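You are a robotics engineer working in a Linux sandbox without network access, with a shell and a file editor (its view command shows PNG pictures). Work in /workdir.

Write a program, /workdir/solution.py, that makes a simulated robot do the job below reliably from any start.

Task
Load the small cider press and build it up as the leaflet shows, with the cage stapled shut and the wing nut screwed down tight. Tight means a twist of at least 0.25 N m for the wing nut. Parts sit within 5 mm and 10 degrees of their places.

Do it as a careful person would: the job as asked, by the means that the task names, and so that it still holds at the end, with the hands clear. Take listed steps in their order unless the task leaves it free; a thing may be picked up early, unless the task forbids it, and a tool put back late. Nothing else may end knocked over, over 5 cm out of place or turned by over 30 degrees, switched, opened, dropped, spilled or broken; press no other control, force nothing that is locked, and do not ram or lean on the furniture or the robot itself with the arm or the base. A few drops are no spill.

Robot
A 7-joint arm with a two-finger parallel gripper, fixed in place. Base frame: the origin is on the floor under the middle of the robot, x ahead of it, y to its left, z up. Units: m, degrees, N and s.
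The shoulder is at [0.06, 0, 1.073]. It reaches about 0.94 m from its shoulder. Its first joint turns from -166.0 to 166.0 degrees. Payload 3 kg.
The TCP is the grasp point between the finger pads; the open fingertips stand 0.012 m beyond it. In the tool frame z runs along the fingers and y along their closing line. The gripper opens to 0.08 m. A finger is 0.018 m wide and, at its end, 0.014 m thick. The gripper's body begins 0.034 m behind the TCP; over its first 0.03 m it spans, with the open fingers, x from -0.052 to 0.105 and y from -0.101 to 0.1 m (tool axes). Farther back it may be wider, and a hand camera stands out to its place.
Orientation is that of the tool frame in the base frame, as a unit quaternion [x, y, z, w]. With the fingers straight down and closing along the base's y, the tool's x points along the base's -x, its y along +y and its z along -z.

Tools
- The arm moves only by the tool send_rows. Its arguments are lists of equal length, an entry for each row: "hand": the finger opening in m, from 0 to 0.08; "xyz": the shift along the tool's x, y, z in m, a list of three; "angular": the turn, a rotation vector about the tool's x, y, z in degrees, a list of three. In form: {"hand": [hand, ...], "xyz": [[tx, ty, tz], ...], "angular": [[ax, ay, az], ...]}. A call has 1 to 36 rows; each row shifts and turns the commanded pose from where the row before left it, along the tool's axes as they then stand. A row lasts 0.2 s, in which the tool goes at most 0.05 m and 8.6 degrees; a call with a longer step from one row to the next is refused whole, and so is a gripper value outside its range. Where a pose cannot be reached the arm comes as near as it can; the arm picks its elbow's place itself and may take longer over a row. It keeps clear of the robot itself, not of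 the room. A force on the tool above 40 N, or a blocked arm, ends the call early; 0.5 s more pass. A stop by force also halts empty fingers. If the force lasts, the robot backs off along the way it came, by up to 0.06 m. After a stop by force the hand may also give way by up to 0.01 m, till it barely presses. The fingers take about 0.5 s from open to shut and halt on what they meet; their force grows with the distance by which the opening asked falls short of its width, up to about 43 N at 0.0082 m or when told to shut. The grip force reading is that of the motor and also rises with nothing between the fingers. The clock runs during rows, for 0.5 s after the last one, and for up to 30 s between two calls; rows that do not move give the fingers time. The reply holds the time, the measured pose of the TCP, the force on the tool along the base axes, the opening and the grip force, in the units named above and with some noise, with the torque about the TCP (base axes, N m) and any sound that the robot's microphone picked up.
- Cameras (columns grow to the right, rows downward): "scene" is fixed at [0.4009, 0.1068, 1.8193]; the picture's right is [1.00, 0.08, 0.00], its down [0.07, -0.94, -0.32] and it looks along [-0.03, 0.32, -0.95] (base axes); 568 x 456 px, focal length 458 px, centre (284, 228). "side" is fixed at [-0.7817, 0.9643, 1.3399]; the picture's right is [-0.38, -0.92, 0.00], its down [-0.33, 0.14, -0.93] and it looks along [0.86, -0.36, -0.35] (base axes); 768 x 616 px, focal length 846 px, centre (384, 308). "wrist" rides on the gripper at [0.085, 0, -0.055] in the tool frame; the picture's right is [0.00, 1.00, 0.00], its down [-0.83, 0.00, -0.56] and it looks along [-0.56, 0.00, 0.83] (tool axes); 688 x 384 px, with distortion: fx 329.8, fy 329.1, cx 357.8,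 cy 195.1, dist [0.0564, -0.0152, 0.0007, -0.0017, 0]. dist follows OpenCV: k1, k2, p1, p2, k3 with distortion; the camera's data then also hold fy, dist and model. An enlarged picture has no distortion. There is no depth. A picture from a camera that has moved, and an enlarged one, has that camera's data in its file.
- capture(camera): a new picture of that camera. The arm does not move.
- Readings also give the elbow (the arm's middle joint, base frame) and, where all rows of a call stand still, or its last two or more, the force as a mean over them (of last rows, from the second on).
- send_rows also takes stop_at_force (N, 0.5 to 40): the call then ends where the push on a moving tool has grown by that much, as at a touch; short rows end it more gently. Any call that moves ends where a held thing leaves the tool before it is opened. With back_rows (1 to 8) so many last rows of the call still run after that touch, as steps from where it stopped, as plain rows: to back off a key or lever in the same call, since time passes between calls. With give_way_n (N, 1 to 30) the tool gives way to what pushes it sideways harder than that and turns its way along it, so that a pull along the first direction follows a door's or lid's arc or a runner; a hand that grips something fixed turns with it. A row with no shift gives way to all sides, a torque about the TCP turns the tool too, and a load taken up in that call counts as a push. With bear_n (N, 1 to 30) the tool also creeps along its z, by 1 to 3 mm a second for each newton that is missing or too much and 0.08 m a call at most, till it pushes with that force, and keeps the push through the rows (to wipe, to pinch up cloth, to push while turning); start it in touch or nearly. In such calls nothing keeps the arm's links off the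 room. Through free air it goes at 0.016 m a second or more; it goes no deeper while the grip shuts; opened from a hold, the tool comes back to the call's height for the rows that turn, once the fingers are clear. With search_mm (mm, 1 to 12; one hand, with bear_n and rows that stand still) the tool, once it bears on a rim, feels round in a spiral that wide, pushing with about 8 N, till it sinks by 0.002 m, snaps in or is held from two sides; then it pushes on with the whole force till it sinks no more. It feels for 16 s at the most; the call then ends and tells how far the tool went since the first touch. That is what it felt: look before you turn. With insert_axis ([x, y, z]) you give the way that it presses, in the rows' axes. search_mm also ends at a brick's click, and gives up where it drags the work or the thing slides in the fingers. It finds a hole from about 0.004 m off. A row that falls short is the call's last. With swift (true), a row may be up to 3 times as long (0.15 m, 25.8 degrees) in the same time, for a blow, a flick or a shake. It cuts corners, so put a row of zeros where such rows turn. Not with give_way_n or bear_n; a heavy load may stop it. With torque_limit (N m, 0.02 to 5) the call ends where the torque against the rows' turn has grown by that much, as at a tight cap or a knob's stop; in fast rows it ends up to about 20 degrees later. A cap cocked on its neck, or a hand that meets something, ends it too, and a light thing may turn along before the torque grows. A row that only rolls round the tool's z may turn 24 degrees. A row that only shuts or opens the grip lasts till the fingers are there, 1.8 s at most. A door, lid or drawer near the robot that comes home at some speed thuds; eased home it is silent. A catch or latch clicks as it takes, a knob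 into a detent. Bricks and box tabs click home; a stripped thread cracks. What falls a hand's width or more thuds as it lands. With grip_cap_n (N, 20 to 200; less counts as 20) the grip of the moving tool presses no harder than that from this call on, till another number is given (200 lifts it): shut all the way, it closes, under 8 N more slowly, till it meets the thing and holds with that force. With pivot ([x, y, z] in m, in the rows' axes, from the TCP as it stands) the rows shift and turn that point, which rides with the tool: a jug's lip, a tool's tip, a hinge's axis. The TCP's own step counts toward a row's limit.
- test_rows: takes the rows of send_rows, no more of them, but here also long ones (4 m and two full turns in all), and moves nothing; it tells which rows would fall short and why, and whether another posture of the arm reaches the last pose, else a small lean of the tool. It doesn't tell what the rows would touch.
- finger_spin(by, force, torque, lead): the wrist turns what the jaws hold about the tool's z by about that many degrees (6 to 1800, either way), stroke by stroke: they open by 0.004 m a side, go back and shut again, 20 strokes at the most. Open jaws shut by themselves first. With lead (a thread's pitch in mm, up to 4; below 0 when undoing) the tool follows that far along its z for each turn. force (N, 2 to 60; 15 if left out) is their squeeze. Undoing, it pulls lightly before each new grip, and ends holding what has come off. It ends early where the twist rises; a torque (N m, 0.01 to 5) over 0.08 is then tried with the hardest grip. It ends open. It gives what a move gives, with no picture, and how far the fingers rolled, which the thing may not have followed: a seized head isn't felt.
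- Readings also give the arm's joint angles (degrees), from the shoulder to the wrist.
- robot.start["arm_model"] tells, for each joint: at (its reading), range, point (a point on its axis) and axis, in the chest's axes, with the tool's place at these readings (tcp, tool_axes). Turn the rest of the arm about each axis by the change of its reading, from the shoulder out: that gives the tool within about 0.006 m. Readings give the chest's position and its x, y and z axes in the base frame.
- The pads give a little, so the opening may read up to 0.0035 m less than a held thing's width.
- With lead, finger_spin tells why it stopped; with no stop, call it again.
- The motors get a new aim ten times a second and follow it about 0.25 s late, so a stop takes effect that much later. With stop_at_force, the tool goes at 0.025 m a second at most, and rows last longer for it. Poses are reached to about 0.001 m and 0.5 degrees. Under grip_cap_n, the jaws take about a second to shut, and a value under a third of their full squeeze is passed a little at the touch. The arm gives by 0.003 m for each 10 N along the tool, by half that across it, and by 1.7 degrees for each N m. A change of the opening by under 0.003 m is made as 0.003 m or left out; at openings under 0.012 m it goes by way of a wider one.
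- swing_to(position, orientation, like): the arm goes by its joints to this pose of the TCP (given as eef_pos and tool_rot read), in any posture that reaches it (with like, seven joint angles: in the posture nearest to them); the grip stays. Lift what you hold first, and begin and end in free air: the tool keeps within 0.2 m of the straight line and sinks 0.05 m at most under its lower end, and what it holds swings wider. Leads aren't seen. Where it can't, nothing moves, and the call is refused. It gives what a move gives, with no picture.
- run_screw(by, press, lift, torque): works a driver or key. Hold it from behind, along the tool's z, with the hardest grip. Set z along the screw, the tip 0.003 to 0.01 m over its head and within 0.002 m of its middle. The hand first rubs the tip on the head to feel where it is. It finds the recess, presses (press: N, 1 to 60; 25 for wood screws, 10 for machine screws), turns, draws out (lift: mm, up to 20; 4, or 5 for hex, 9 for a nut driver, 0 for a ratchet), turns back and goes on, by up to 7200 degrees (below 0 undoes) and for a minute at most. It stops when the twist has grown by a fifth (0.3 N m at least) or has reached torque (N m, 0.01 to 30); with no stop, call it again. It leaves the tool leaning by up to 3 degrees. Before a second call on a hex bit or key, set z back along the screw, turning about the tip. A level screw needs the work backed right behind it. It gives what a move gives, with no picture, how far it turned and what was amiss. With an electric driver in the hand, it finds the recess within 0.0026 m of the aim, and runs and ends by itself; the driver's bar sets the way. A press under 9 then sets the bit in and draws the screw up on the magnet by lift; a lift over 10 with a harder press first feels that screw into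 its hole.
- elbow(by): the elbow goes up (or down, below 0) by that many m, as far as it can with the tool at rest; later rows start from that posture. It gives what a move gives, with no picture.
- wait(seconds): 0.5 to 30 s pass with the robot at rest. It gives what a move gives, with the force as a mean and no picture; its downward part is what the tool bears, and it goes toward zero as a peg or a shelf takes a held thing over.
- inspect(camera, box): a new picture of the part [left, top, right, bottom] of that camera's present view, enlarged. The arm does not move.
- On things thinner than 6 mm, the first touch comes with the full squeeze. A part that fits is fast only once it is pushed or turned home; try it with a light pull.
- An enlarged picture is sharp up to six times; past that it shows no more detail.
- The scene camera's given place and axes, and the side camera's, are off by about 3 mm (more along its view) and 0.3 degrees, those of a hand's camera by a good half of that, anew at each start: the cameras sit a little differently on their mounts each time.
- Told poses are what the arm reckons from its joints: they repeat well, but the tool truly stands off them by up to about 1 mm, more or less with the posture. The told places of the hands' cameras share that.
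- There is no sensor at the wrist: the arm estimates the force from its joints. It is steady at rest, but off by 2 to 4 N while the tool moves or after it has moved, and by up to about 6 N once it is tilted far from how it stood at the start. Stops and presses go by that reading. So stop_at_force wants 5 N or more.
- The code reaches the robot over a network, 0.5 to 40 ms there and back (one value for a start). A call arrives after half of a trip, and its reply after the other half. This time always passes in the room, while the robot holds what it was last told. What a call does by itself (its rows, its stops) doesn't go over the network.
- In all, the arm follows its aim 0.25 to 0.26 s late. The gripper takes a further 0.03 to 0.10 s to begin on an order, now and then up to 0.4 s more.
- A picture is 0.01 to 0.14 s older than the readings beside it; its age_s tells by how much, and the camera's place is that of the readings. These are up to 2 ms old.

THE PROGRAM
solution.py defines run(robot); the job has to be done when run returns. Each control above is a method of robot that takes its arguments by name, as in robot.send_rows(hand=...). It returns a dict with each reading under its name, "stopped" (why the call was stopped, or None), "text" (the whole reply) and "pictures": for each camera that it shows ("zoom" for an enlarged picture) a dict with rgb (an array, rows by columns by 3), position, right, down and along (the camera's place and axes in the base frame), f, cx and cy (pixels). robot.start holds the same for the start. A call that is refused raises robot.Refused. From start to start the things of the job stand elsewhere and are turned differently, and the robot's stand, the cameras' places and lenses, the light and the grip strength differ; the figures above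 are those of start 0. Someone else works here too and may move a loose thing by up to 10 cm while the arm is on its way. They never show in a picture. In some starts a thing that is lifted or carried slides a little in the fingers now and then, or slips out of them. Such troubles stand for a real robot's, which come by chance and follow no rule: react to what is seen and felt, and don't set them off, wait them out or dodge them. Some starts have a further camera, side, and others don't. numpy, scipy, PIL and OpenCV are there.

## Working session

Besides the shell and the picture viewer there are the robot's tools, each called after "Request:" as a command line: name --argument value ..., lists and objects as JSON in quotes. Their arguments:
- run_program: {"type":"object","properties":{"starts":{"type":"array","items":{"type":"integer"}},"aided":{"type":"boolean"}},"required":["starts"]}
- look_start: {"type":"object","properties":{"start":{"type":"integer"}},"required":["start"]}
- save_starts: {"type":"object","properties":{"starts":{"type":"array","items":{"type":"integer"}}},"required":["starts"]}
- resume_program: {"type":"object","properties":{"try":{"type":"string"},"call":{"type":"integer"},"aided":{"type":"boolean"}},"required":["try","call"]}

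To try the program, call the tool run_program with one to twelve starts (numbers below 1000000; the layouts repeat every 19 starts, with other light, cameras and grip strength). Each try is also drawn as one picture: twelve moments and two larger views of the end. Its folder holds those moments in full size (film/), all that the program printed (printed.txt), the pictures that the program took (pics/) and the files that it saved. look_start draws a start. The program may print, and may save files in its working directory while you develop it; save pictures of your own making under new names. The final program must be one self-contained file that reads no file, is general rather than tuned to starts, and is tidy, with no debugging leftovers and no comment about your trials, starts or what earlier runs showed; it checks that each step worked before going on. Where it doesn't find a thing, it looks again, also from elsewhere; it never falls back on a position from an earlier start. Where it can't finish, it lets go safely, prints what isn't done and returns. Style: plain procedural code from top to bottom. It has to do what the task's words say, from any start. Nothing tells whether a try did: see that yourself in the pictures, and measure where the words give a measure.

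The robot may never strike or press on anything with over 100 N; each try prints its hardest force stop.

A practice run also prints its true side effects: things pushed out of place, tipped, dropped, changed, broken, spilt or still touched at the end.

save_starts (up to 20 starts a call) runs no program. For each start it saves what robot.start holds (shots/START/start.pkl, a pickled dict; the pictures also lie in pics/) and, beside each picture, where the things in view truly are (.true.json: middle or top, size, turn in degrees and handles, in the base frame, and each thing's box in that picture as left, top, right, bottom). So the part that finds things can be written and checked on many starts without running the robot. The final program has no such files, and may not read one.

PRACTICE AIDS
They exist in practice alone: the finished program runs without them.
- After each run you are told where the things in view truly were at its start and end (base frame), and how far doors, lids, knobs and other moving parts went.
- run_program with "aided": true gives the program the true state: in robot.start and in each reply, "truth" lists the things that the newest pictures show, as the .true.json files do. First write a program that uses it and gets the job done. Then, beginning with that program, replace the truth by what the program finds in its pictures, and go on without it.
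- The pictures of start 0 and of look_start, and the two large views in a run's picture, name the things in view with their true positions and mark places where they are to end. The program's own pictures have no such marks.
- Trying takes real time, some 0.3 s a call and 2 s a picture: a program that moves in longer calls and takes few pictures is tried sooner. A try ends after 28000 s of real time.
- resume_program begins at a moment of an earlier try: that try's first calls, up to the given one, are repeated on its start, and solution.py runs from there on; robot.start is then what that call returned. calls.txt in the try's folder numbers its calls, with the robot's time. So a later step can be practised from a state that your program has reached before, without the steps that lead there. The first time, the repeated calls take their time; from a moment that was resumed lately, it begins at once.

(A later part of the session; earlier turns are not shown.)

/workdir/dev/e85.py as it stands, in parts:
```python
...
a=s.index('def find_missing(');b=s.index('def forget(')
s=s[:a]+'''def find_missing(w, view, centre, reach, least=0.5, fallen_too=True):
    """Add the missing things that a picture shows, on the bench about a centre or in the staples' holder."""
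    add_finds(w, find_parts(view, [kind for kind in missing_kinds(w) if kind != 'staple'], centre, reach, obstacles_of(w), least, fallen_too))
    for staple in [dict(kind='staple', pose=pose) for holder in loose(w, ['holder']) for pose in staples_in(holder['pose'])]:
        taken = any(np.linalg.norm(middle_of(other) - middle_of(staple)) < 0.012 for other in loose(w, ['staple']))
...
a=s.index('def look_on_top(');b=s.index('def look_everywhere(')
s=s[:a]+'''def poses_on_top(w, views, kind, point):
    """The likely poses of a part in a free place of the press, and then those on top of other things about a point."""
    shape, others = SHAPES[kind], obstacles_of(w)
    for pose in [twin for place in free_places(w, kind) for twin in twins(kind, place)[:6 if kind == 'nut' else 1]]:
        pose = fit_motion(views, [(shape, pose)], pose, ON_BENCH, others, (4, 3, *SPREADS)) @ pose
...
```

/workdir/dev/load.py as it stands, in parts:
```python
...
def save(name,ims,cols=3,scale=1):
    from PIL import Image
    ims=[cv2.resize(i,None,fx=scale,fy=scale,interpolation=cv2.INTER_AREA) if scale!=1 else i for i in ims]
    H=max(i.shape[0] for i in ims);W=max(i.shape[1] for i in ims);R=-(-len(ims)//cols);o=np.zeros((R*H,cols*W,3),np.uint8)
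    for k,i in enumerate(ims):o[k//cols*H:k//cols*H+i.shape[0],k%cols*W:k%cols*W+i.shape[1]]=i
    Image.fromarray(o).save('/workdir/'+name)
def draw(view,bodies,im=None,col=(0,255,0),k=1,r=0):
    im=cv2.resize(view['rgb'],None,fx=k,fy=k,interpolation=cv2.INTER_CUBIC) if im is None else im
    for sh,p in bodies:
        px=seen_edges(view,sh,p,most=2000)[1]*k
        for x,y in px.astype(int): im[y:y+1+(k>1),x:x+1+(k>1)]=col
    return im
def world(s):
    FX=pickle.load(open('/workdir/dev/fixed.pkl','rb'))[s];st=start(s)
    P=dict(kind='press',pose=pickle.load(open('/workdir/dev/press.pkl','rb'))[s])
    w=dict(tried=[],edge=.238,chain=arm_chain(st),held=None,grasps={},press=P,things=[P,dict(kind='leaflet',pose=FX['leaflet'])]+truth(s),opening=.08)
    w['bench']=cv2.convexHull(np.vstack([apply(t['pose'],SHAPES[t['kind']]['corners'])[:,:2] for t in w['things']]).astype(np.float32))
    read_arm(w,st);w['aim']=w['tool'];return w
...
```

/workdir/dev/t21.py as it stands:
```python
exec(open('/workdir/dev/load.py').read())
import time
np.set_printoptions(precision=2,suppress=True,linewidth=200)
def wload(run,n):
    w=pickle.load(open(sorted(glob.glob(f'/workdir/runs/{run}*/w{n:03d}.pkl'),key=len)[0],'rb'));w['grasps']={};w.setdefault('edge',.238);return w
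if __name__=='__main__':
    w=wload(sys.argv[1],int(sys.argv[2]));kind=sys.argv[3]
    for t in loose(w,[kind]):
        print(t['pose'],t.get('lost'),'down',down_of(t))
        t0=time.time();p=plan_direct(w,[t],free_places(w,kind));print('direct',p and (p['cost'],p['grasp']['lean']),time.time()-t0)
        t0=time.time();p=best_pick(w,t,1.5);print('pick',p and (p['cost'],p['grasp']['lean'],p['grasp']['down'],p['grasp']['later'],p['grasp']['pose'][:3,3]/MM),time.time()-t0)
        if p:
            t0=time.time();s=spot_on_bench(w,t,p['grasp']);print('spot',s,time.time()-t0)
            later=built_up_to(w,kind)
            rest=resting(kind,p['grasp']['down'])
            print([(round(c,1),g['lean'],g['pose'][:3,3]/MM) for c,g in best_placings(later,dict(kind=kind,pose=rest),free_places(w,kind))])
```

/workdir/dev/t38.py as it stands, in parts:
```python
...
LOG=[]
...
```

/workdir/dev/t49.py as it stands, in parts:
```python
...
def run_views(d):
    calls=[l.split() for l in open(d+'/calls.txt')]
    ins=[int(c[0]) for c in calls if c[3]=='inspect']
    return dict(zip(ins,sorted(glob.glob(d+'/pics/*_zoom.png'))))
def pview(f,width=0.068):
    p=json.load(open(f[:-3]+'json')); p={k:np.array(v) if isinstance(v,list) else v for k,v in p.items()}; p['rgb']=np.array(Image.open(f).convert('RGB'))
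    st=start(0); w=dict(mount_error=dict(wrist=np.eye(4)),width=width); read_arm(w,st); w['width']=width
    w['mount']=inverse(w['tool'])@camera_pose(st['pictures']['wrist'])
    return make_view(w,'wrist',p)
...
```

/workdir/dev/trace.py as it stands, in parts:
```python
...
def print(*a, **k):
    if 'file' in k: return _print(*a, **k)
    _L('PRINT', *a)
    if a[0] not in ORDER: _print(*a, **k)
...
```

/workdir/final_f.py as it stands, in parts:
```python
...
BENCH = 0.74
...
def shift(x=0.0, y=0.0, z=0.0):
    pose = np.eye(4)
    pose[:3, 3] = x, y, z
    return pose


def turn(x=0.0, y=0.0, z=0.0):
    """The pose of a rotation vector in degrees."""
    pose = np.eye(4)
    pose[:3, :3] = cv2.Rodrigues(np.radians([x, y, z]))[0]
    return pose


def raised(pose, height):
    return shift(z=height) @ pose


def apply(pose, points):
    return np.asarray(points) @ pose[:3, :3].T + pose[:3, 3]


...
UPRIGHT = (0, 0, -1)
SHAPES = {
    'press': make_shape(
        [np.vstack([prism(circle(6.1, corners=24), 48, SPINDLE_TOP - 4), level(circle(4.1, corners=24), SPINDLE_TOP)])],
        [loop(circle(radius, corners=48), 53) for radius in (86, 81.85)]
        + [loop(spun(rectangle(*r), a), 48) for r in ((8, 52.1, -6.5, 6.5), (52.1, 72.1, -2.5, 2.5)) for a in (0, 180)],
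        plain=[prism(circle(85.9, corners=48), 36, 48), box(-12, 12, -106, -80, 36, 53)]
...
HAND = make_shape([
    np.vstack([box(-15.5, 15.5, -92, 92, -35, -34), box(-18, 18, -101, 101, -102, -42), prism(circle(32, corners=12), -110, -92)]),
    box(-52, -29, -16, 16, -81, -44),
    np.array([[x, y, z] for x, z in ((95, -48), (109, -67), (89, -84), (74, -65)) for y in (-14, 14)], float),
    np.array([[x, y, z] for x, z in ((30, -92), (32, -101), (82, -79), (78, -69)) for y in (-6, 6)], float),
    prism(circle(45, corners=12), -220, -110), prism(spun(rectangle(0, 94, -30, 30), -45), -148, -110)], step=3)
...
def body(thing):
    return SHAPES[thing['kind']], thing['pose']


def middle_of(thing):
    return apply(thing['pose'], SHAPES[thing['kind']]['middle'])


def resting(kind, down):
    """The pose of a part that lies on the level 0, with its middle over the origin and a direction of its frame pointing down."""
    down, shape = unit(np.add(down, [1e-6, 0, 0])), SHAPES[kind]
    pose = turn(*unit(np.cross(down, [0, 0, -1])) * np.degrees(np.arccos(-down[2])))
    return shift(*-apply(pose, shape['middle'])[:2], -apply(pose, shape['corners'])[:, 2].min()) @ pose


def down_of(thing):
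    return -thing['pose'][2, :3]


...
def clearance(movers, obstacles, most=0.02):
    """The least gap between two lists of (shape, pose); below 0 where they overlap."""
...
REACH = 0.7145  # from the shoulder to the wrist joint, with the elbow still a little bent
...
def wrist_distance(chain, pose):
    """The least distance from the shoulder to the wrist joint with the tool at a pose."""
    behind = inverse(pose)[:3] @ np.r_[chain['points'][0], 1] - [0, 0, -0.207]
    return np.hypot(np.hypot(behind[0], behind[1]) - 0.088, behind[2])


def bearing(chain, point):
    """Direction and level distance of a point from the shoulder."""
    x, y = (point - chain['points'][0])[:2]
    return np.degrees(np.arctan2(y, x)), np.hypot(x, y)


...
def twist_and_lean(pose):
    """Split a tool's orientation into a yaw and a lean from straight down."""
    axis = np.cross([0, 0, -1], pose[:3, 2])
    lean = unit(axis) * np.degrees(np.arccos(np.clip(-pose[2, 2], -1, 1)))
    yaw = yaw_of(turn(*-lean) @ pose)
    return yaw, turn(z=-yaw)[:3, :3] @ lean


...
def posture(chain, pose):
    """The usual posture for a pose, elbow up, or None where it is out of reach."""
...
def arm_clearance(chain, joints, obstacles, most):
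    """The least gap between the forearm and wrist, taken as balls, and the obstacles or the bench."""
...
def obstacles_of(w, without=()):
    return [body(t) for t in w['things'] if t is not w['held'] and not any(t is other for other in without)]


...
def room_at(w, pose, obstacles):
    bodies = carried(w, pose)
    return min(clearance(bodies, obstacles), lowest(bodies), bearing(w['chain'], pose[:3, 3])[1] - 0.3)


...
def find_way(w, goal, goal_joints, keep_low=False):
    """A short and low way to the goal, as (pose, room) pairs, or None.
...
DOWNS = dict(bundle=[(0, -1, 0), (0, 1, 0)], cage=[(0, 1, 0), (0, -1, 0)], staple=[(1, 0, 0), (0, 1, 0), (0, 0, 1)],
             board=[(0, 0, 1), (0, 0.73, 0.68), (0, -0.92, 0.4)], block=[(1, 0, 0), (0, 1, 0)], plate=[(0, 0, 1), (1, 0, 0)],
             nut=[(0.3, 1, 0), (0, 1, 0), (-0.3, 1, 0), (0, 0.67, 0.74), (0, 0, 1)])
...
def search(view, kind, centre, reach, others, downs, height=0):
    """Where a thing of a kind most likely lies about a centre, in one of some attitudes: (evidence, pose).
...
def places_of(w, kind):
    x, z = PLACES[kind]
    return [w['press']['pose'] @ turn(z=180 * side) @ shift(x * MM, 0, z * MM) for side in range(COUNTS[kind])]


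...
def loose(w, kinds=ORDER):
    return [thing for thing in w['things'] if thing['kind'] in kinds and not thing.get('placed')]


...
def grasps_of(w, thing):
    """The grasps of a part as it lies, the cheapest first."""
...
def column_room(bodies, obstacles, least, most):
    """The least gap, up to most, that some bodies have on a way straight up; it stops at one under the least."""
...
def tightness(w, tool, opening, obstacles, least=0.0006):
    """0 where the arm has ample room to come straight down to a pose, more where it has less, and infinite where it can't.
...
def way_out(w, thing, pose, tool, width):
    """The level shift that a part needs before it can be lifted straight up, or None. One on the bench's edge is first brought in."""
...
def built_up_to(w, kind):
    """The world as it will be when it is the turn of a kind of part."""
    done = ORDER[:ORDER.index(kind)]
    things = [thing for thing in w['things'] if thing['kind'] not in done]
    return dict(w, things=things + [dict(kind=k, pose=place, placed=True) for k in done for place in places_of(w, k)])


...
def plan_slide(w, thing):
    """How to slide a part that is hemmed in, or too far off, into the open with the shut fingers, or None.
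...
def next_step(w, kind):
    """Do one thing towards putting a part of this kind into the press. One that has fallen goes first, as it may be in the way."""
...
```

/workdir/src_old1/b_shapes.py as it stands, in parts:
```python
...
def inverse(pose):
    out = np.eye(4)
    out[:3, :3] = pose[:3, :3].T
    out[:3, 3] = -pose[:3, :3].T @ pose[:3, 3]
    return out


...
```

```bash
cd /workdir; cat src/c_arm.py
```

```text
# ---------------------------------------------------------------- the arm

REACH = 0.7145  # from the shoulder to the wrist joint, with the elbow still a little bent
# The forearm as balls: how far back from the wrist joint, how far along that joint's axis, and the radius.
FOREARM = np.array([[0, 0, 66], [0, 75, 60], [70, 80, 50], [135, 65, 50], [190, 15, 64], [270, 0, 62]]) * MM


def read_arm(w, reply):
    """Take the readings of a reply into the world's state."""
    tool = shift(*reply['eef_pos'])
    tool[:3, :3] = Rotation.from_quat(reply['tool_rot']).as_matrix()
    w.update(tool=tool, joints=np.array(reply['joint angles'], float), width=reply['grip_width'],
             force=np.array(reply.get('mean force', reply['force']), float), moment=np.array(reply['moment'], float),
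             stopped=reply['stopped'], said=reply['text'])


def arm_chain(start):
    """Joint axes and tool pose in the base frame, at the readings of the start."""
    model = start['arm_model']
    chest = shift(*start['chest position'])
    chest[:3, :3] = np.array(start['chest axes']).T
    tool = shift(*model['tcp'])
    tool[:3, :3] = Rotation.from_matrix(np.array(model['tool_axes']).T).as_matrix()
    return dict(at=np.array(model['at']), limits=np.array(model['range']), points=apply(chest, model['point']),
                axes=unit(np.array(model['axis']) @ chest[:3, :3].T), tool=chest @ tool)


def forward(chain, joints):
    """Tool pose, and the point and axis of each joint, at these joint angles."""
    rotation, offset = np.eye(3), np.zeros(3)
    points, axes = np.empty((7, 3)), np.empty((7, 3))
    for i, angle in enumerate(np.radians(joints - chain['at'])):
        points[i], axes[i] = rotation @ chain['points'][i] + offset, rotation @ chain['axes'][i]
        rotation = rotation @ cv2.Rodrigues(chain['axes'][i] * angle)[0]
        offset = points[i] - rotation @ chain['points'][i]
    moved = shift(*offset)
    moved[:3, :3] = rotation
    return moved @ chain['tool'], points, axes


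def solve_joints(chain, pose, joints, swivel=0.8):
    """Joint angles near the given ones that reach a pose with some room to spare, or None."""
    if wrist_distance(chain, pose) > REACH + 0.002:
        return None
    low, high = chain['limits'].T + np.array([[6], [-6]])
    low[3] = 33
    joints, ease = np.clip(joints, low, high), np.array([1, 1, swivel, 1, 1, 1, 1])
    for _ in range(40):
        now, points, axes = forward(chain, joints)
        twist = cv2.Rodrigues(pose[:3, :3] @ now[:3, :3].T)[0].ravel()
        error = np.r_[pose[:3, 3] - now[:3, 3], 0.3 * twist]
        if np.linalg.norm(error) < 0.0005:
            return joints
        jacobian = np.vstack([np.cross(axes, now[:3, 3] - points).T, 0.3 * axes.T]) * ease
        step = jacobian.T @ np.linalg.solve(jacobian @ jacobian.T + 2e-5 * np.eye(6), error) * ease
        joints = np.clip(joints + np.degrees(step) / max(1, np.abs(step).max() / 0.35), low, high)
    return None


def wrist_distance(chain, pose):
    """The least distance from the shoulder to the wrist joint with the tool at a pose."""
    behind = inverse(pose)[:3] @ np.r_[chain['points'][0], 1] - [0, 0, -0.207]
    return np.hypot(np.hypot(behind[0], behind[1]) - 0.088, behind[2])


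def bearing(chain, point):
    """Direction and level distance of a point from the shoulder."""
    x, y = (point - chain['points'][0])[:2]
    return np.degrees(np.arctan2(y, x)), np.hypot(x, y)


def elbow_aside(chain, joints):
    """How far the elbow stands from the upright plane through the shoulder and the wrist."""
    points = forward(chain, joints)[1]
    return abs((points[3] - points[0]) @ turn(z=bearing(chain, points[4])[0])[:3, 1])


def twist_and_lean(pose):
    """Split a tool's orientation into a yaw and a lean from straight down."""
    axis = np.cross([0, 0, -1], pose[:3, 2])
    lean = unit(axis) * np.degrees(np.arccos(np.clip(-pose[2, 2], -1, 1)))
    yaw = yaw_of(turn(*-lean) @ pose)
    return yaw, turn(z=-yaw)[:3, :3] @ lean


def tool_pose(point, yaw, lean=0.0):
    """The tool at a point, its x towards yaw; a lean above 0 lifts the camera's side."""
    return shift(*point) @ turn(z=yaw) @ turn(x=180) @ turn(y=lean)


def posture(chain, pose):
    """The usual posture for a pose, elbow up, or None where it is out of reach."""
    azimuth = bearing(chain, apply(pose, [0, 0, -0.207]))[0]
    roll = wrap(225 + azimuth - twist_and_lean(pose)[0]) - 45
    for seed in [roll] + ([roll - 360 * np.sign(roll + 45)] if abs(roll + 45) > 150 else []):
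        joints = solve_joints(chain, pose, np.array([azimuth, 35, 0, 90, 0, 55, seed]), swivel=0.2)
        if joints is not None and elbow_aside(chain, joints) < 0.08:
            return joints
    return None


def arm_clearance(chain, joints, obstacles, most):
    """The least gap between the forearm and wrist, taken as balls, and the obstacles or the bench."""
    _, points, axes = forward(chain, joints)
    balls = np.vstack([points[4] + FOREARM[:, :2] @ [-axes[4], axes[5]], points[6] - np.outer([0.09, 0.145], axes[6])])
    radii = np.r_[FOREARM[:, 2], 0.052, 0.054]
    for shape, pose in obstacles:
        local = apply(inverse(pose), balls)
        for ball, radius in zip(local, radii):
            if np.linalg.norm(ball - shape['middle']) < shape['radius'] + radius + most:
                nearest = np.linalg.norm(ball - shape['probes'], axis=1).min()
                if shape['radius'] > 0.2:
                    nearest = min(nearest, gap_to_points(shape, ball[None], 0.1))
                most = min(most, nearest - radius)
    return min(most, (balls[:, 2] - radii).min() - BENCH)


def send(w, poses, opening=None, **options):
    """Send one row for each pose. Returns False if the call was stopped."""
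    if opening is not None:
        w['opening'] = float(np.clip(opening, 0, 0.08))
    for first in range(0, len(poses), 36):
        rows = poses[first:first + 36]
        steps = [inverse(a) @ b for a, b in zip([w['aim']] + rows, rows)]
        read_arm(w, w['robot'].send_rows(hand=[w['opening']] * len(steps), xyz=[s[:3, 3].tolist() for s in steps],
                                         angular=[rotation_of(s).tolist() for s in steps], **options))
        distance, angle = apart(rows[-1], w['tool'])
        if w['stopped'] or distance > 0.012 or angle > 4:
            w['aim'] = w['tool']
            return False
        w['aim'] = rows[-1]
        if 'leant on' in w['said']:
            w['stopped'] = 'the arm touched something'
            return False
    return True


def move(w, poses, step=0.04, opening=None, **options):
    """Go through the poses in rows of at most this length (one, or one for each pose). Returns False if stopped on the way."""
    poses = [w['aim']] + list(poses)
    distances, angles = np.transpose(list(map(apart, poses, poses[1:])))
    lengths = np.maximum(distances / step, angles / np.minimum(8, 1 + 250 * step))
    rows, done = [], 0
    for i in range(1, len(poses)):
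        bends = i == len(poses) - 1 or unit(poses[i][:3, 3] - poses[i - 1][:3, 3]) @ unit(poses[i + 1][:3, 3] - poses[i][:3, 3]) < 0.95
        if bends:
            marks = np.r_[0, np.cumsum(lengths[done:i])] + 1e-9 * np.arange(i - done + 1)
            count = max(1, int(np.ceil(marks[-1] - 1e-6)))
            for place in np.interp(np.arange(1, count + 1) * marks[-1] / count, marks, np.arange(done, i + 1)):
                k = min(int(place), i - 1)
                rows.append(between(poses[k], poses[k + 1], place - k))
            done = i
    return send(w, rows, opening, **options)


def settle(w):
    """In free air, take up what is left between the pose aimed at and the one reached."""
    goal = w['aim']
    for _ in range(2):
        distance, angle = apart(goal, w['tool'])
        if distance < 0.0006 and angle < 0.45:
            break
        w['aim'] = between(goal, w['tool'], 0.8)
        if not send(w, [goal, goal], stop_at_force=8):
            break


def set_fingers(w, opening, **options):
    send(w, [w['aim']], opening, **options)


def obstacles_of(w, without=()):
    return [body(t) for t in w['things'] if t is not w['held'] and not any(t is other for other in without)]


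def carried(w, tool):
    """The gripper and what it holds, with the tool at a pose."""
    bodies = gripper(tool, max(w['width'], w['opening']))
    if w['held']:
        bodies.append((SHAPES[w['held']['kind']], tool @ w['held']['in_hand']))
    return bodies


# ---------------------------------------------------------------- finding a way

PER_DEGREE = 0.004  # a state is the tool's point, yaw and lean, the angles counted as this many m a degree


def state_of(chain, pose, joints):
    """The state of a pose. Its yaw is not wrapped, so that it tells how the last joint stands."""
    yaw, lean = twist_and_lean(pose)
    near = 180 + bearing(chain, pose[:3, 3])[0] - joints[6]
    return np.r_[pose[:3, 3], np.r_[near + wrap(yaw - near), lean[:2]] * PER_DEGREE]


def pose_of(state):
    return shift(*state[:3]) @ turn(z=state[3] / PER_DEGREE) @ turn(*state[4:] / PER_DEGREE) @ turn(x=180)


def room_at(w, pose, obstacles):
    bodies = carried(w, pose)
    return min(clearance(bodies, obstacles), lowest(bodies), bearing(w['chain'], pose[:3, 3])[1] - 0.3)


def joints_at(w, state, obstacles, joints=None):
    """Joint angles that reach a state with the arm clear, or None."""
    chain, azimuth = w['chain'], bearing(w['chain'], state[:3])[0]
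    if joints is None:
        joints = np.array([azimuth, 35, 0, 90, 0, 55, 180 + azimuth - state[3] / PER_DEGREE])
    joints = solve_joints(chain, pose_of(state), joints, swivel=0.4)
    return joints if joints is not None and arm_clearance(chain, joints, obstacles, 0.005) >= 0.004 else None


def leg_between(w, a, b, obstacles, needed):
    """The (pose, room) pairs along a straight line between two (state, joints), or else the state at which it is blocked."""
    (start, joints), (end, last_joints) = a, b
    length, done, states, rooms = np.linalg.norm(end - start), 0.0, [], [0.008]
    while done < length:
        done = min(length, done + max(0.008, 1.6 * rooms[-1]))
        states.append(start + (end - start) * done / length)
        rooms.append(room_at(w, pose_of(states[-1]), obstacles))
        if rooms[-1] < needed(states[-1]):
            return None, states[-1]
    for state in states:
        joints = joints_at(w, state, obstacles, joints)
        if joints is None:
            return None, state
    if abs(joints[6] - last_joints[6]) > 90:
        return None, (start + end) / 2
    return list(zip(map(pose_of, states), rooms[1:])), None


def passing(points, point):
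    """For each two points, how near the line between them comes to a third."""
    lines, offsets = points - points[:, None], (point - points)[:, None]
    shares = np.clip((lines * offsets).sum(2) / ((lines ** 2).sum(2) + 1e-12), 0, 1)
    return np.linalg.norm(offsets - shares[..., None] * lines, axis=2)


def states_round_press(w, start, end):
    """States for carrying a part low: on rings round the press, and just outside it before the end."""
    press = w['press']['pose']
    middle = apply(pose_of(end) @ w['held']['in_hand'], SHAPES[w['held']['kind']]['middle'])
    first, last = bearing_from(press, start), bearing_from(press, middle)
    states = [end + np.r_[distance * turn(z=last)[:2, 0], 0.004, 0, 0, 0] for distance in (0.05, 0.1, 0.15)]
    for sweep in {wrap(last - first), (last - first) % 360, -((first - last) % 360)}:
        shares = np.linspace(0, 1, int(abs(sweep) / 45) + 2) if abs(sweep) < 250 else []
        for share, radius, z in product(shares, (0.14, 0.21), end[2] + np.array([0.005, 0.06])):
            states.append(np.r_[press[:2, 3] + radius * turn(z=first + share * sweep)[:2, 0], z, (start + share * (end - start))[3:]])
    return states


def via_states(w, nodes, attempt, keep_low):
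    """States that a way may pass: at first in rows above the straight line, then scattered about those known to be free."""
    chain, start, end = w['chain'], nodes[0][0], nodes[1][0]
    low, high = sorted((start[2], end[2]))
    if attempt == 0:
        heights = np.unique(np.r_[np.arange(high, low - 0.001, -0.035), np.arange(high, high + (0.11 if keep_low else 0.2), 0.035)])
        shares = np.linspace(0, 1, int(np.clip(np.linalg.norm(end - start) / 0.13, 2, 7)) + 1)
        states = [(start + share * (end - start)) * [1, 1, 0, 1, 1, 1] + [0, 0, z, 0, 0, 0] for share in shares for z in heights]
        states = np.array(states + (states_round_press(w, start, end) if keep_low else []))
        pulls = np.zeros(len(states))
    else:
        chance = np.random.default_rng(attempt)
        states = np.array([nodes[i][0] for i in chance.integers(len(nodes), size=50)])
        states += chance.normal([0, 0, 0.015, 0, 0, 0], [0.025, 0.025, 0.025, 0.06, 0.01, 0.03], states.shape)
        pulls = chance.uniform(0, 0.06, len(states))
    for state, pull in zip(states, pulls):
        azimuth, radius = bearing(chain, state[:3])
        wanted = max(radius - pull, min(0.42, bearing(chain, start[:3])[1], bearing(chain, end[:3])[1]))
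        state[:2] += (wanted - radius) * turn(z=azimuth)[:2, 0]
    return states


def find_way(w, goal, goal_joints, keep_low=False):
    """A short and low way to the goal, as (pose, room) pairs, or None.

    The best way through a net of states is tried leg by leg, and those near a
    block are shunned. Above its ends a way may be as narrow as it is there.
    """
    chain, obstacles = w['chain'], obstacles_of(w)
    nodes = [(state_of(chain, pose, joints), joints) for pose, joints in ((w['aim'], w['joints']), (goal, goal_joints))]
    columns = [[room_at(w, raised(pose, height), obstacles) for height in np.arange(0, 0.1, 0.015)] for pose in (w['aim'], goal)]
    ends = [(state, min(rooms[0], max(min(rooms), 0.003)) - 0.0015) for (state, _), rooms in zip(nodes, columns)]
    legs = {}

    def needed(state):
        return min(0.016, *(room + 0.25 * np.linalg.norm(np.delete(state - end, 2)) for end, room in ends))

    for attempt in range(2 if keep_low else 7):
        for state in via_states(w, nodes, attempt, keep_low):
            joints = joints_at(w, state, obstacles) if room_at(w, pose_of(state), obstacles) >= needed(state) else None
            if joints is not None:
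                nodes.append((state, joints))
        states = np.array([state for state, _ in nodes])
        lengths, heights = np.linalg.norm(states - states[:, None], axis=2), (states[:, 2] + states[:, 2:3]) / 2 - states[:, 2].min()
        plain = 0.02 + lengths * (1 + (15 if keep_low else 4) * heights * bool(w['held']) + (1 + attempt) * lengths)
        if keep_low:
            radii = np.linalg.norm(states[:, :2] - w['press']['pose'][:2, 3], axis=1).clip(0, 0.1)
            plain += 10 * (passing(states[:, :2], w['press']['pose'][:2, 3]) < 0.8 * np.minimum(radii, radii[:, None]))
        costs = plain + 0.1 * sum(passing(states, block) < 0.025 for _, block in legs.values() if block is not None)
        for _ in range(80):
            for pair, (_, block) in legs.items():
                costs[pair] = plain[pair] if block is None else np.inf
            before, route = dijkstra(costs, indices=0, return_predecessors=True)[1], [1]
            if before[1] < 0:
                break
            while route[0]:
                route.insert(0, before[route[0]])
            for pair in zip(route, route[1:]):
                if pair not in legs:
                    legs[pair] = leg_between(w, nodes[pair[0]], nodes[pair[1]], obstacles, needed)
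                if legs[pair][1] is not None:
                    costs += 0.1 * (passing(states, legs[pair][1]) < 0.025)
                    break
            else:
                return [step for pair in zip(route, route[1:]) for step in legs[pair][0]]
    return None


def set_elbow(w):
    """Bring the elbow, which drifts as the tool moves, back to its usual place. Small swings keep the tool where it is."""
    chain, aim, first = w['chain'], w['aim'], w['joints']
    usual = posture(chain, aim)
    if usual is None or np.linalg.norm(forward(chain, usual)[1] - forward(chain, first)[1], axis=1)[3:5] @ [0.25, 1] < 0.012:
        return
    for share in np.linspace(0, 1, int(np.abs(usual - first).max() / 12) + 2)[1:]:
        like = solve_joints(chain, aim, first + share * (usual - first))
        if like is None or np.abs(like - w['joints']).max() > 25 or w['stopped']:
            return
        try:
            read_arm(w, w['robot'].swing_to(position=aim[:3, 3].tolist(), like=like.tolist(),
                                            orientation=Rotation.from_matrix(aim[:3, :3]).as_quat().tolist()))
        except w['robot'].Refused:
            return
        w['aim'] = w['tool'] if w['stopped'] else aim


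def safe_stretch(w, way):
    """How many steps of a way the arm can take before its drifting elbow has to be brought back."""
    chain, joints, obstacles = w['chain'], w['joints'], obstacles_of(w)
    for count, (pose, _) in enumerate(way):
        joints = solve_joints(chain, pose, joints, swivel=0.95)
        if count and (joints is None or elbow_aside(chain, joints) > 0.12):
            return count
        if joints is None:
            return 1
        room = arm_clearance(chain, joints, obstacles, 0.015)
        usual = posture(chain, pose) if room < 0.015 else None
        if usual is not None and arm_clearance(chain, usual, obstacles, 0.02) > room + 0.004:
            return max(1, count)
    return len(way)


def travel(w, goal):
    """Go to a pose round everything, slowly where there is little room. Returns False if it doesn't get there."""
    goal_joints = posture(w['chain'], goal)
    for _ in range(0 if goal_joints is None else 3):
        way, arrived = (w['held'] and find_way(w, goal, goal_joints, True)) or find_way(w, goal, goal_joints), True
        if way is None:
            return False
        while way and arrived:
            count = safe_stretch(w, way)
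            poses, rooms = zip(*way[:count])
            way, arrived = way[count:], move(w, poses, np.clip(2.2 * np.array(rooms), 0.008, 0.028 if w['held'] else 0.045))
            if w['stopped'] or np.linalg.norm(w['force']) > 18:
                return False
            set_elbow(w)
            if w['stopped']:
                return False
        if arrived:
            return True
    return False
```

```bash
cd /workdir; export OMP_NUM_THREADS=1 OPENBLAS_NUM_THREADS=1; cat > dev/t92.py <<'E'
__name__='x'
exec(open('/workdir/dev/t49.py').read())
import time
m=run_views('runs/095_start159')
w=pickle.load(open('dev/w159.pkl','rb')); t=w['things'][-1]
# true press is at .46,.46
d=shift(.46-w['press']['pose'][0,3],.46-w['press']['pose'][1,3]); print(d[:3,3])
for o in w['things']:
    if o is w['press'] or o.get('placed'): o['pose']=d@o['pose']
ob=obstacles_of(w,[t])
for g in grasps_of(w,t):
    tool=t['pose']@g['pose']; op=g['width']+g['spares'][0][0]
    if column_room([(HAND,tool)],ob,-1,.02)>0.003 and wrist_distance(w['chain'],tool)<REACH:
        j=posture(w['chain'],tool); a=posture(w['chain'],raised(tool,.07))
        print(g['lean'],round(twist_and_lean(tool)[0]),[round(wrist_distance(w['chain'],raised(tool,h)),3) for h in (0,.1,.2)],None if j is None else (j.round(),round(arm_clearance(w['chain'],j,ob,.02),4)),None if a is None else a.round(), tightness(w,tool,op,ob), way_out(w,t,t['pose'],tool,g['width']))
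s=plan_slide(w,t); print(s and (twist_and_lean(s[0]),s[1],s[2]))
for c in (179,182,185,190):
    v=pview(m[c],.03); w['aim']=w['tool']=v['tool']; w['joints']=posture(w['chain'],v['tool']); w['opening']=w['width']=.03
    g=raised(s[0],.09); gj=posture(w['chain'],g); t0=time.time()
    print(c,w['joints'].round(),None if gj is None else gj.round(), gj is not None and find_way(w,g,gj) is not None, time.time()-t0, room_at(w,g,obstacles_of(w)))
    e,p=search(v,'staple',np.array([.571,.662,.762]),.2,obstacles_of(w,[t]),DOWNS['staple']); print('   ',e,p is not None and (apply(p,SHAPES['staple']['middle']).round(3),p[2,:3].round(2)))
E
python3 dev/t92.py
```

```text
[0.00038059 0.00038059 0.        ]
45 27 [np.float64(0.675), np.float64(0.65), np.float64(0.64)] (array([ 54.,  72.,  -6.,  61., -64.,  15., -94.]), np.float64(-0.0553)) [ 54.  61.  -5.  70. -62.  16. -98.] inf [0. 0. 0.]
38 27 [np.float64(0.68), np.float64(0.658), np.float64(0.651)] (array([  54.,   71.,   -4.,   62.,  -45.,   18., -113.]), np.float64(-0.0588)) [  54.   61.   -3.   70.  -43.   19. -117.] inf [0. 0. 0.]
31 27 [np.float64(0.688), np.float64(0.669), np.float64(0.665)] (array([  54.,   72.,   -2.,   59.,  -29.,   24., -129.]), np.float64(-0.0368)) [  54.   62.   -2.   67.  -28.   26. -131.] inf [0. 0. 0.]
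-31 -153 [np.float64(0.688), np.float64(0.669), np.float64(0.665)] (array([ 54.,  72.,  -2.,  59., -29.,  24.,  51.]), np.float64(-0.0368)) [ 54.  62.  -2.  67. -28.  26.  49.] inf [0. 0. 0.]
-17 -153 [np.float64(0.713), np.float64(0.7), np.float64(0.701)] (array([ 53.,  79.,  -1.,  42., -10.,  45.,  33.]), np.float64(0.0005)) [ 53.  68.  -0.  51. -10.  46.  32.] inf [0. 0. 0.]
((np.float64(14.999999999999966), array([-5.68135386e-15, -2.00000000e+01,  0.00000000e+00])), array([-0.14102517,  0.03778758,  0.        ]), False)
179 [ 51.  40.  -1.  77. -16.  64. -82.] [  53.   65.   -1.   49.  -15.   51. -135.] True 0.08935165405273438 0.02
    0.7904036091284531 (array([0.572, 0.66 , 0.763]), array([-0., -0., -1.]))
182 [52. 44. -0. 70. -0. 66.  0.] [  53.   65.   -1.   49.  -15.   51. -135.] True 1.9204678535461426 0.02
    0.798416993179334 (array([0.571, 0.66 , 0.763]), array([-0.,  0., -1.]))
185 [52. 44. -0. 70. -0. 66. -0.] [  53.   65.   -1.   49.  -15.   51. -135.] True 1.875319480895996 0.02
    0.8086302549970394 (array([0.571, 0.661, 0.763]), array([-0., -0., -1.]))
190 [ 48.  55.   0.  51.   0.  74. -55.] [  53.   65.   -1.   49.  -15.   51. -135.] True 0.7028772830963135 0.02
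    0.7920121826782718 (array([0.571, 0.66 , 0.763]), array([-0.,  0., -1.]))
```

```bash
cd /workdir; export OMP_NUM_THREADS=1 OPENBLAS_NUM_THREADS=1; sed -n '/^def scene_view/,/^def /p;/^def make_view/,/^def /p;/^def wrist_view/,/^def /p' src/d_vision.py; cat > dev/t93.py <<'E'
__name__='x'
exec(open('/workdir/dev/t49.py').read())
import time
m=run_views('runs/095_start159')
w=pickle.load(open('dev/w159.pkl','rb')); t=w['things'][-1]; L=loose(w,['leaflet'])[0]; L0=L['pose']
ims=[draw(pview(m[c],.03),[body(L),body(t)]) for c in (177,179,182,190)]
save('a.png',ims,2,0.8)
for dy in (0.004,0,-.003,-.006,-.009,-.012):
    L['pose']=L0@shift(y=dy); s=plan_slide(w,t); print(dy,clearance([body(t)],[body(L)]),s and (twist_and_lean(s[0]),s[1],s[2]))
E
python3 dev/t93.py
```

```text
def make_view(w, camera, picture):
    """A picture with its camera's pose, put right by what is known of that camera's mount."""
    told = camera_pose(picture)
    view = dict(camera=camera, told=told, pose=told @ w['mount_error'][camera], f=picture['f'],
                centre=np.array([picture['cx'], picture['cy']]), rgb=picture['rgb'], hand=[],
                log=cv2.GaussianBlur(np.log(picture['rgb'].astype(np.float32) + 15), (0, 0), 0.7))
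    if camera == 'wrist':
        view['tool'] = told @ inverse(w['mount'])
        view['hand'] = fingers(view['tool'], w['width'])
    return view


def project(view, points):
def wrist_view(w, points=None, border=25):
    """A picture from the wrist, enlarged about some points if given."""
    lens = w['lens']['wrist']
    size = np.array(lens['rgb'].shape[1::-1])
    if points is None:
        return enlarge(w, 'wrist', size / 2, size[0])
    whole = dict(pose=w['tool'] @ w['mount'], f=lens['f'], centre=np.array([lens['cx'], lens['cy']]))
    pixels = np.clip(project(whole, points), 0, size)
    low, high = pixels.min(0) - border, pixels.max(0) + border
    return enlarge(w, 'wrist', (low + high) / 2, ((high - low) / size).max() * size[0])


def scene_view(w, points):
def scene_view(w, points):
    """One sharp picture of the part of the scene camera's view that holds the points, joined from enlarged ones."""
    lens = w['lens']['scene']
    size = np.array(lens['rgb'].shape[1::-1])
    whole = dict(pose=camera_pose(lens), f=lens['f'], centre=np.array([lens['cx'], lens['cy']]))
    pixels = np.clip(project(whole, points), 0, size)
    low, high = pixels.min(0), pixels.max(0)
    scale = (lens['position'][2] - BENCH) / lens['f'] / MM
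    span = size / scale
    centre = (whole['centre'] - low) * scale
    joined = np.zeros((*((high - low) * scale).astype(int)[::-1], 3), np.uint8)
    columns, rows = (np.linspace(a + s / 2, b - s / 2, int(np.ceil((b - a) / (0.96 * s)))) for a, b, s in zip(low, high, span))
    for x in columns:
        for y in rows:
            tile = enlarge(w, 'scene', np.array([x, y]), span[0])
            k = lens['f'] * scale / tile['f']
            warp = np.c_[k * np.eye(2), centre - 0.5 - k * (tile['centre'] - 0.5)]
            cv2.warpAffine(tile['rgb'], warp, joined.shape[1::-1], joined, borderMode=cv2.BORDER_TRANSPARENT)
    return make_view(w, 'scene', dict(lens, rgb=joined, f=lens['f'] * scale, cx=centre[0], cy=centre[1]))


# ---------------------------------------------------------------- fitting shapes to edges

def hidden(points, eye, shape, pose):
0.004 0.02 ((np.float64(14.999999999999966), array([-5.68135386e-15, -2.00000000e+01,  0.00000000e+00])), array([-0.14102517,  0.03778758,  0.        ]), False)
0 0.016605101498076903 ((np.float64(14.999999999999966), array([-5.68135386e-15, -2.00000000e+01,  0.00000000e+00])), array([-0.14102517,  0.03778758,  0.        ]), False)
-0.003 0.013637629325890254 None
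-0.006 0.010670157153703612 None
-0.009 0.007682966152059394 None
-0.012 0.004683022464994389 None
```

View /workdir/a.png

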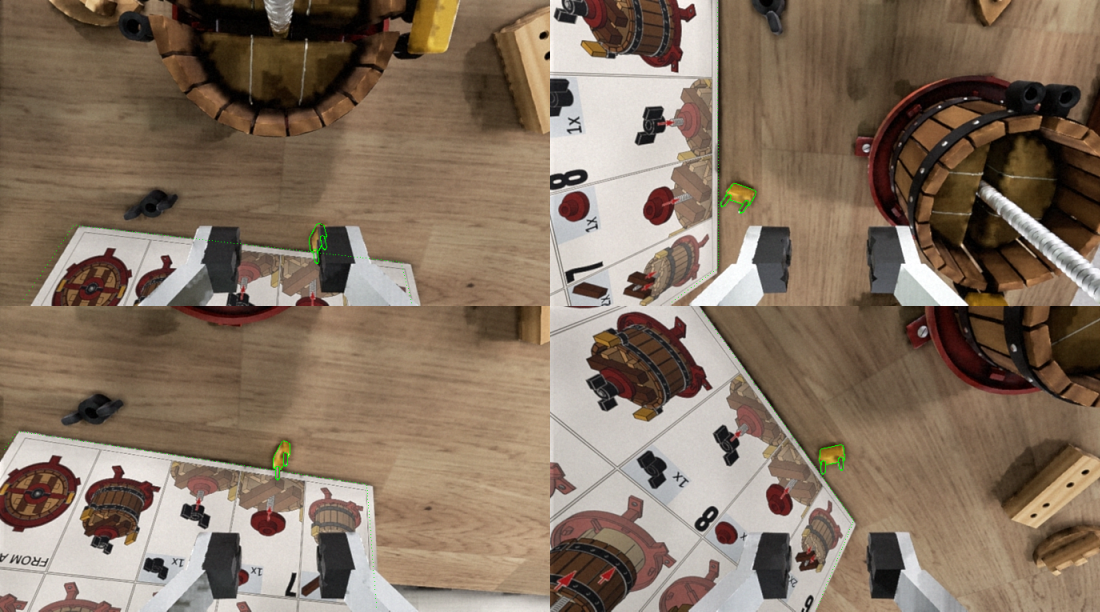

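```bash
cd /workdir; export OMP_NUM_THREADS=1 OPENBLAS_NUM_THREADS=1; cat dev/t27.py; cat dev/t37.py | head -30; cat > dev/t94.py <<'E'
# Monte Carlo of the recovery planner for parts that land behind the press
_src=open('/workdir/dev/t38.py').read()
exec(_src.split("if __name__=='__main__':\n    import os")[0])
import os
KINDS=os.environ.get('KINDS','bundle cage staple staple board board block block plate nut').split()
exec(os.environ.get('PATCH',''))
def case(n):
    rng=np.random.default_rng(n);w=world(n%19);kind=str(rng.choice(KINDS))
    w=built_up_to(w,kind);w.update(doubts=3,dropped=True);ts=loose(w,[kind]);i=rng.integers(len(ts));t=ts[i]
    if len(ts)>1: ts[1-i].update(pose=places_of(w,kind)[rng.integers(2)],placed=True)
    P=w['press']['pose'];sh=SHAPES[kind]
    down=UPRIGHT if kind!='staple' and rng.random()<.35 else DOWNS[kind][rng.integers(len(DOWNS[kind]))]
    while True:
        p=apply(P,[rng.uniform(-.18,.18),rng.uniform(.08,.3),0])[:2]
        t['pose']=shift(*p,BENCH)@turn(z=rng.uniform(0,360))@resting(kind,down)
        if np.linalg.norm(p-P[:2,3])>.09 and apply(inverse(loose(w,['leaflet'])[0]['pose']),[*p,0])[1]<0 and clearance([(sh,raised(t['pose'],.001))],obstacles_of(w,[t]))>0:break
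    t['fell']=True
    return w,t,rng
def one(n):
    w,t,rng=case(n);w.update(it=t,rng=rng);LOG.clear();t0=time.time();d=down_of(t).round(1);m=apply(inverse(w['press']['pose']),middle_of(t));r=bearing(w['chain'],middle_of(t))[1];first=t['pose']
    gap=clearance([body(t)],[body(loose(w,['leaflet'])[0])],.2)
    try:
        for _ in range(10):
            if t.get('placed'):break
            next_step(w,t['kind'])
    except RuntimeError as e: LOG.append('ERR')
    except Exception as e:
        import traceback;LOG.append('CRASH '+traceback.format_exc()[-300:])
    ok=bool(t.get('placed'))
    return ok,len(LOG),'%d %s %s at %s gap %.0f r %.2f %s %.0fs'%(n,t['kind'],d,(m[:2]*1000).round(),gap*1000,r,' '.join(LOG),time.time()-t0),t['kind'],r
if __name__=='__main__':
    ns=range(*map(int,sys.argv[1].split(':'))) if ':' in sys.argv[1] else list(map(int,sys.argv[1:]))
    R=Pool(2).map(one,ns,1)
    print('ok',sum(r[0] for r in R),'of',len(R),'steps',np.bincount([r[1] for r in R if r[0]]),{k:'%d/%d'%(sum(r[0] for r in R if r[3]==k),sum(r[3]==k for r in R)) for k in set(KINDS)})
    print({a:'%d/%d'%(sum(r[0] for r in R if a<=r[4]<a+.05),sum(a<=r[4]<a+.05 for r in R)) for a in (.6,.65,.7,.75,.8,.85,.9)})
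    for r in R:
        if not r[0] or r[1]>5 or len(R)<30: print('ok  ' if r[0] else 'FAIL',r[2])
E
time python3 dev/t94.py 0:150
```

```text
# carry heights of bundles and cages, from saved states
exec(open('/workdir/dev/t21.py').read().split("if __name__")[0])
import re
exec(os.environ.get('X','')) if (os:=__import__('os')) else 0
try: C=pickle.load(open('/tmp/carries.pkl','rb'))
except Exception:
    C=[]
    for d in sorted(glob.glob('/workdir/runs/035_*')+glob.glob('/workdir/runs/027_*')):
        for m in re.finditer(r'\[(\d+) \d+s\] == pick (bundle|cage)',open(d+'/log.txt').read()):
            w=wload(d.split('/')[-1],int(m[1]));kind=m[2];pl=free_places(w,kind);p=plan_direct(w,loose(w,[kind]),pl)
            if not p: continue
            t=p['thing'];tool=tool_for(p);t['in_hand']=inverse(tool)@t['pose'];w['held']=t;w['width']=p['grasp']['width'];w['opening']=0
            w['aim']=w['tool']=shift(*p['aside'])@raised(tool,.033);w['joints']=posture(w['chain'],w['aim'])
            goal=best_goal(w,t,p['grasp'],pl,state_of(w['chain'],w['aim'],w['joints']))[1]
            g=shift(*turn(z=yaw_of(goal))[:3,:3]@np.array(WAYS_IN[kind][0])*MM)@goal@p['grasp']['pose'];w['grasps']={}
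            C.append((d[-11:],w,g))
    pickle.dump(C,open('/tmp/carries.pkl','wb'))
R=[]
for n,w,g in C:
    t0=time.time();way=find_way(w,g,posture(w['chain'],g),True) or find_way(w,g,posture(w['chain'],g));dt=time.time()-t0
    if way is None: print(len(R),n,'none');continue
    P=[w['aim']]+[p for p,_ in way];h=np.array([lowest(carried(w,p)[3:]) for p in P])/MM
    L=np.array([max(d/np.clip(2.2*r,.008,.028),a/8) for (d,a),(_,r) in zip(map(apart,P,P[1:]),way)])
    hm=(h[1:]+h[:-1])/2;R.append((L.sum(),(hm*L).sum()/L.sum(),h.max(),L[hm>50].sum(),L[hm>80].sum(),dt))
R=np.array(R);print([(i,int(r[2]),round(r[5])) for i,r in enumerate(R) if r[2]>130 or r[5]>5]);print(len(R),'rows, mean h, max h, rows>50, rows>80, time');print(R.mean(0));print(R.max(0))
exec(open('/workdir/dev/t21.py').read().split("if __name__")[0])
def plan_picture(w,extra=(),size=480,span=.9):
    P=w['press']['pose'];im=np.full((size,size,3),255,np.uint8)
    px=lambda p:((apply(inverse(P),p)[:,:2]*[1,-1]/span+.5)*size).astype(np.int32)
    for (shape,pose),col in [(b,(90,90,90)) for b in obstacles_of(w)]+list(extra):
        for s in shape['solids']: cv2.polylines(im,[cv2.convexHull(px(apply(pose,s)))],True,col,1)
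    a=px(np.array([w['chain']['points'][0]]))[0];cv2.circle(im,tuple(a),int(.8/span*size),(0,160,0),1)
    cv2.line(im,(0,int((.5+w['edge']/span)*size)),(size,int((.5+w['edge']/span)*size)),(0,0,255),1)
    return im
if __name__=='__main__':
  ims=[]
  for arg in sys.argv[1:]:
    run,n,kind=arg.split(':');w=wload(run,int(n));extra=[]
    for t in loose(w,[kind]):
        if fallen(t):
            p=best_pick(w,t,1.5);q=plan_push(w,t);print(arg,down_of(t),'r',bearing(w['chain'],middle_of(t))[1],'pick',p and p['cost'],'push',q is not None,len(grasps_of(w,t)))
            extra+=[(body(t),(255,0,0))]+[(b,(0,0,255)) for T in (q or []) for b in fingers(T,0)]+([(b,(0,160,160)) for b in gripper(tool_for(p),p['opening'])] if p else [])
    ims.append(plan_picture(w,extra))
  save('a.png',ims,3)
ok 134 of 150 steps [ 0 35 67 26  4  0  1  0  0  1] {'bundle': '16/16', 'block': '31/32', 'nut': '13/16', 'plate': '14/16', 'cage': '14/15', 'board': '34/36', 'staple': '12/19'}
{0.6: '9/9', 0.65: '10/10', 0.7: '43/43', 0.75: '44/46', 0.8: '22/25', 0.85: '6/15', 0.9: '0/2'}
FAIL 17 block [ 1. -0. -0.] at [-47. 127.] gap 69 r 0.79 ERR 11s
FAIL 29 nut [ 0.3  1.  -0. ] at [  7. 138.] gap 68 r 0.80 ERR 10s
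FAIL 38 staple [ 1. -0. -0.] at [-22. 187.] gap 30 r 0.82 ERR 10s
FAIL 48 cage [ 0. -1. -0.] at [ 86. 147.] gap 5 r 0.81 ERR 3s
FAIL 54 staple [ 0.  1. -0.] at [-151.  207.] gap 22 r 0.89 ERR 6s
FAIL 56 staple [ 1. -0. -0.] at [173. 239.] gap 3 r 0.90 ERR 4s
FAIL 66 nut [ 0. -0.  1.] at [-154.  217.] gap 25 r 0.88 ERR 7s
FAIL 73 plate [ 0. -0. -1.] at [124. 239.] gap 3 r 0.90 ERR 4s
FAIL 93 nut [ 0. -0.  1.] at [-15. 176.] gap 41 r 0.83 ERR 11s
FAIL 103 board [ 0. -0. -1.] at [-76. 226.] gap 14 r 0.87 ERR 9s
FAIL 105 staple [ 0. -0.  1.] at [-145.  191.] gap 44 r 0.86 ERR 11s
FAIL 113 staple [ 1. -0. -0.] at [-128.  214.] gap 15 r 0.90 ERR 4s
ok   114 cage [ 0.  1. -0.] at [-141.  115.] gap 50 r 0.80 push12 drag4 push4 drag4 drag4 push4 drag4 mv in 71s
FAIL 120 staple [ 1. -0. -0.] at [-90. 224.] gap 20 r 0.86 mv:block ERR 23s
FAIL 132 plate [ 0. -0.  1.] at [ 40. 198.] gap 33 r 0.86 ERR 12s
FAIL 133 board [0.  0.7 0.7] at [-104.  217.] gap 3 r 0.88 ERR 4s
ok   142 bundle [ 0. -1. -0.] at [-100.  217.] gap 20 r 0.87 mv:board mv:cage drag16 push4 mv in 20s
FAIL 149 staple [ 1. -0. -0.] at [-109.  188.] gap 32 r 0.86 ERR 8s
real	6m49.956s
user	13m5.412s
sys	0m0.380s
```

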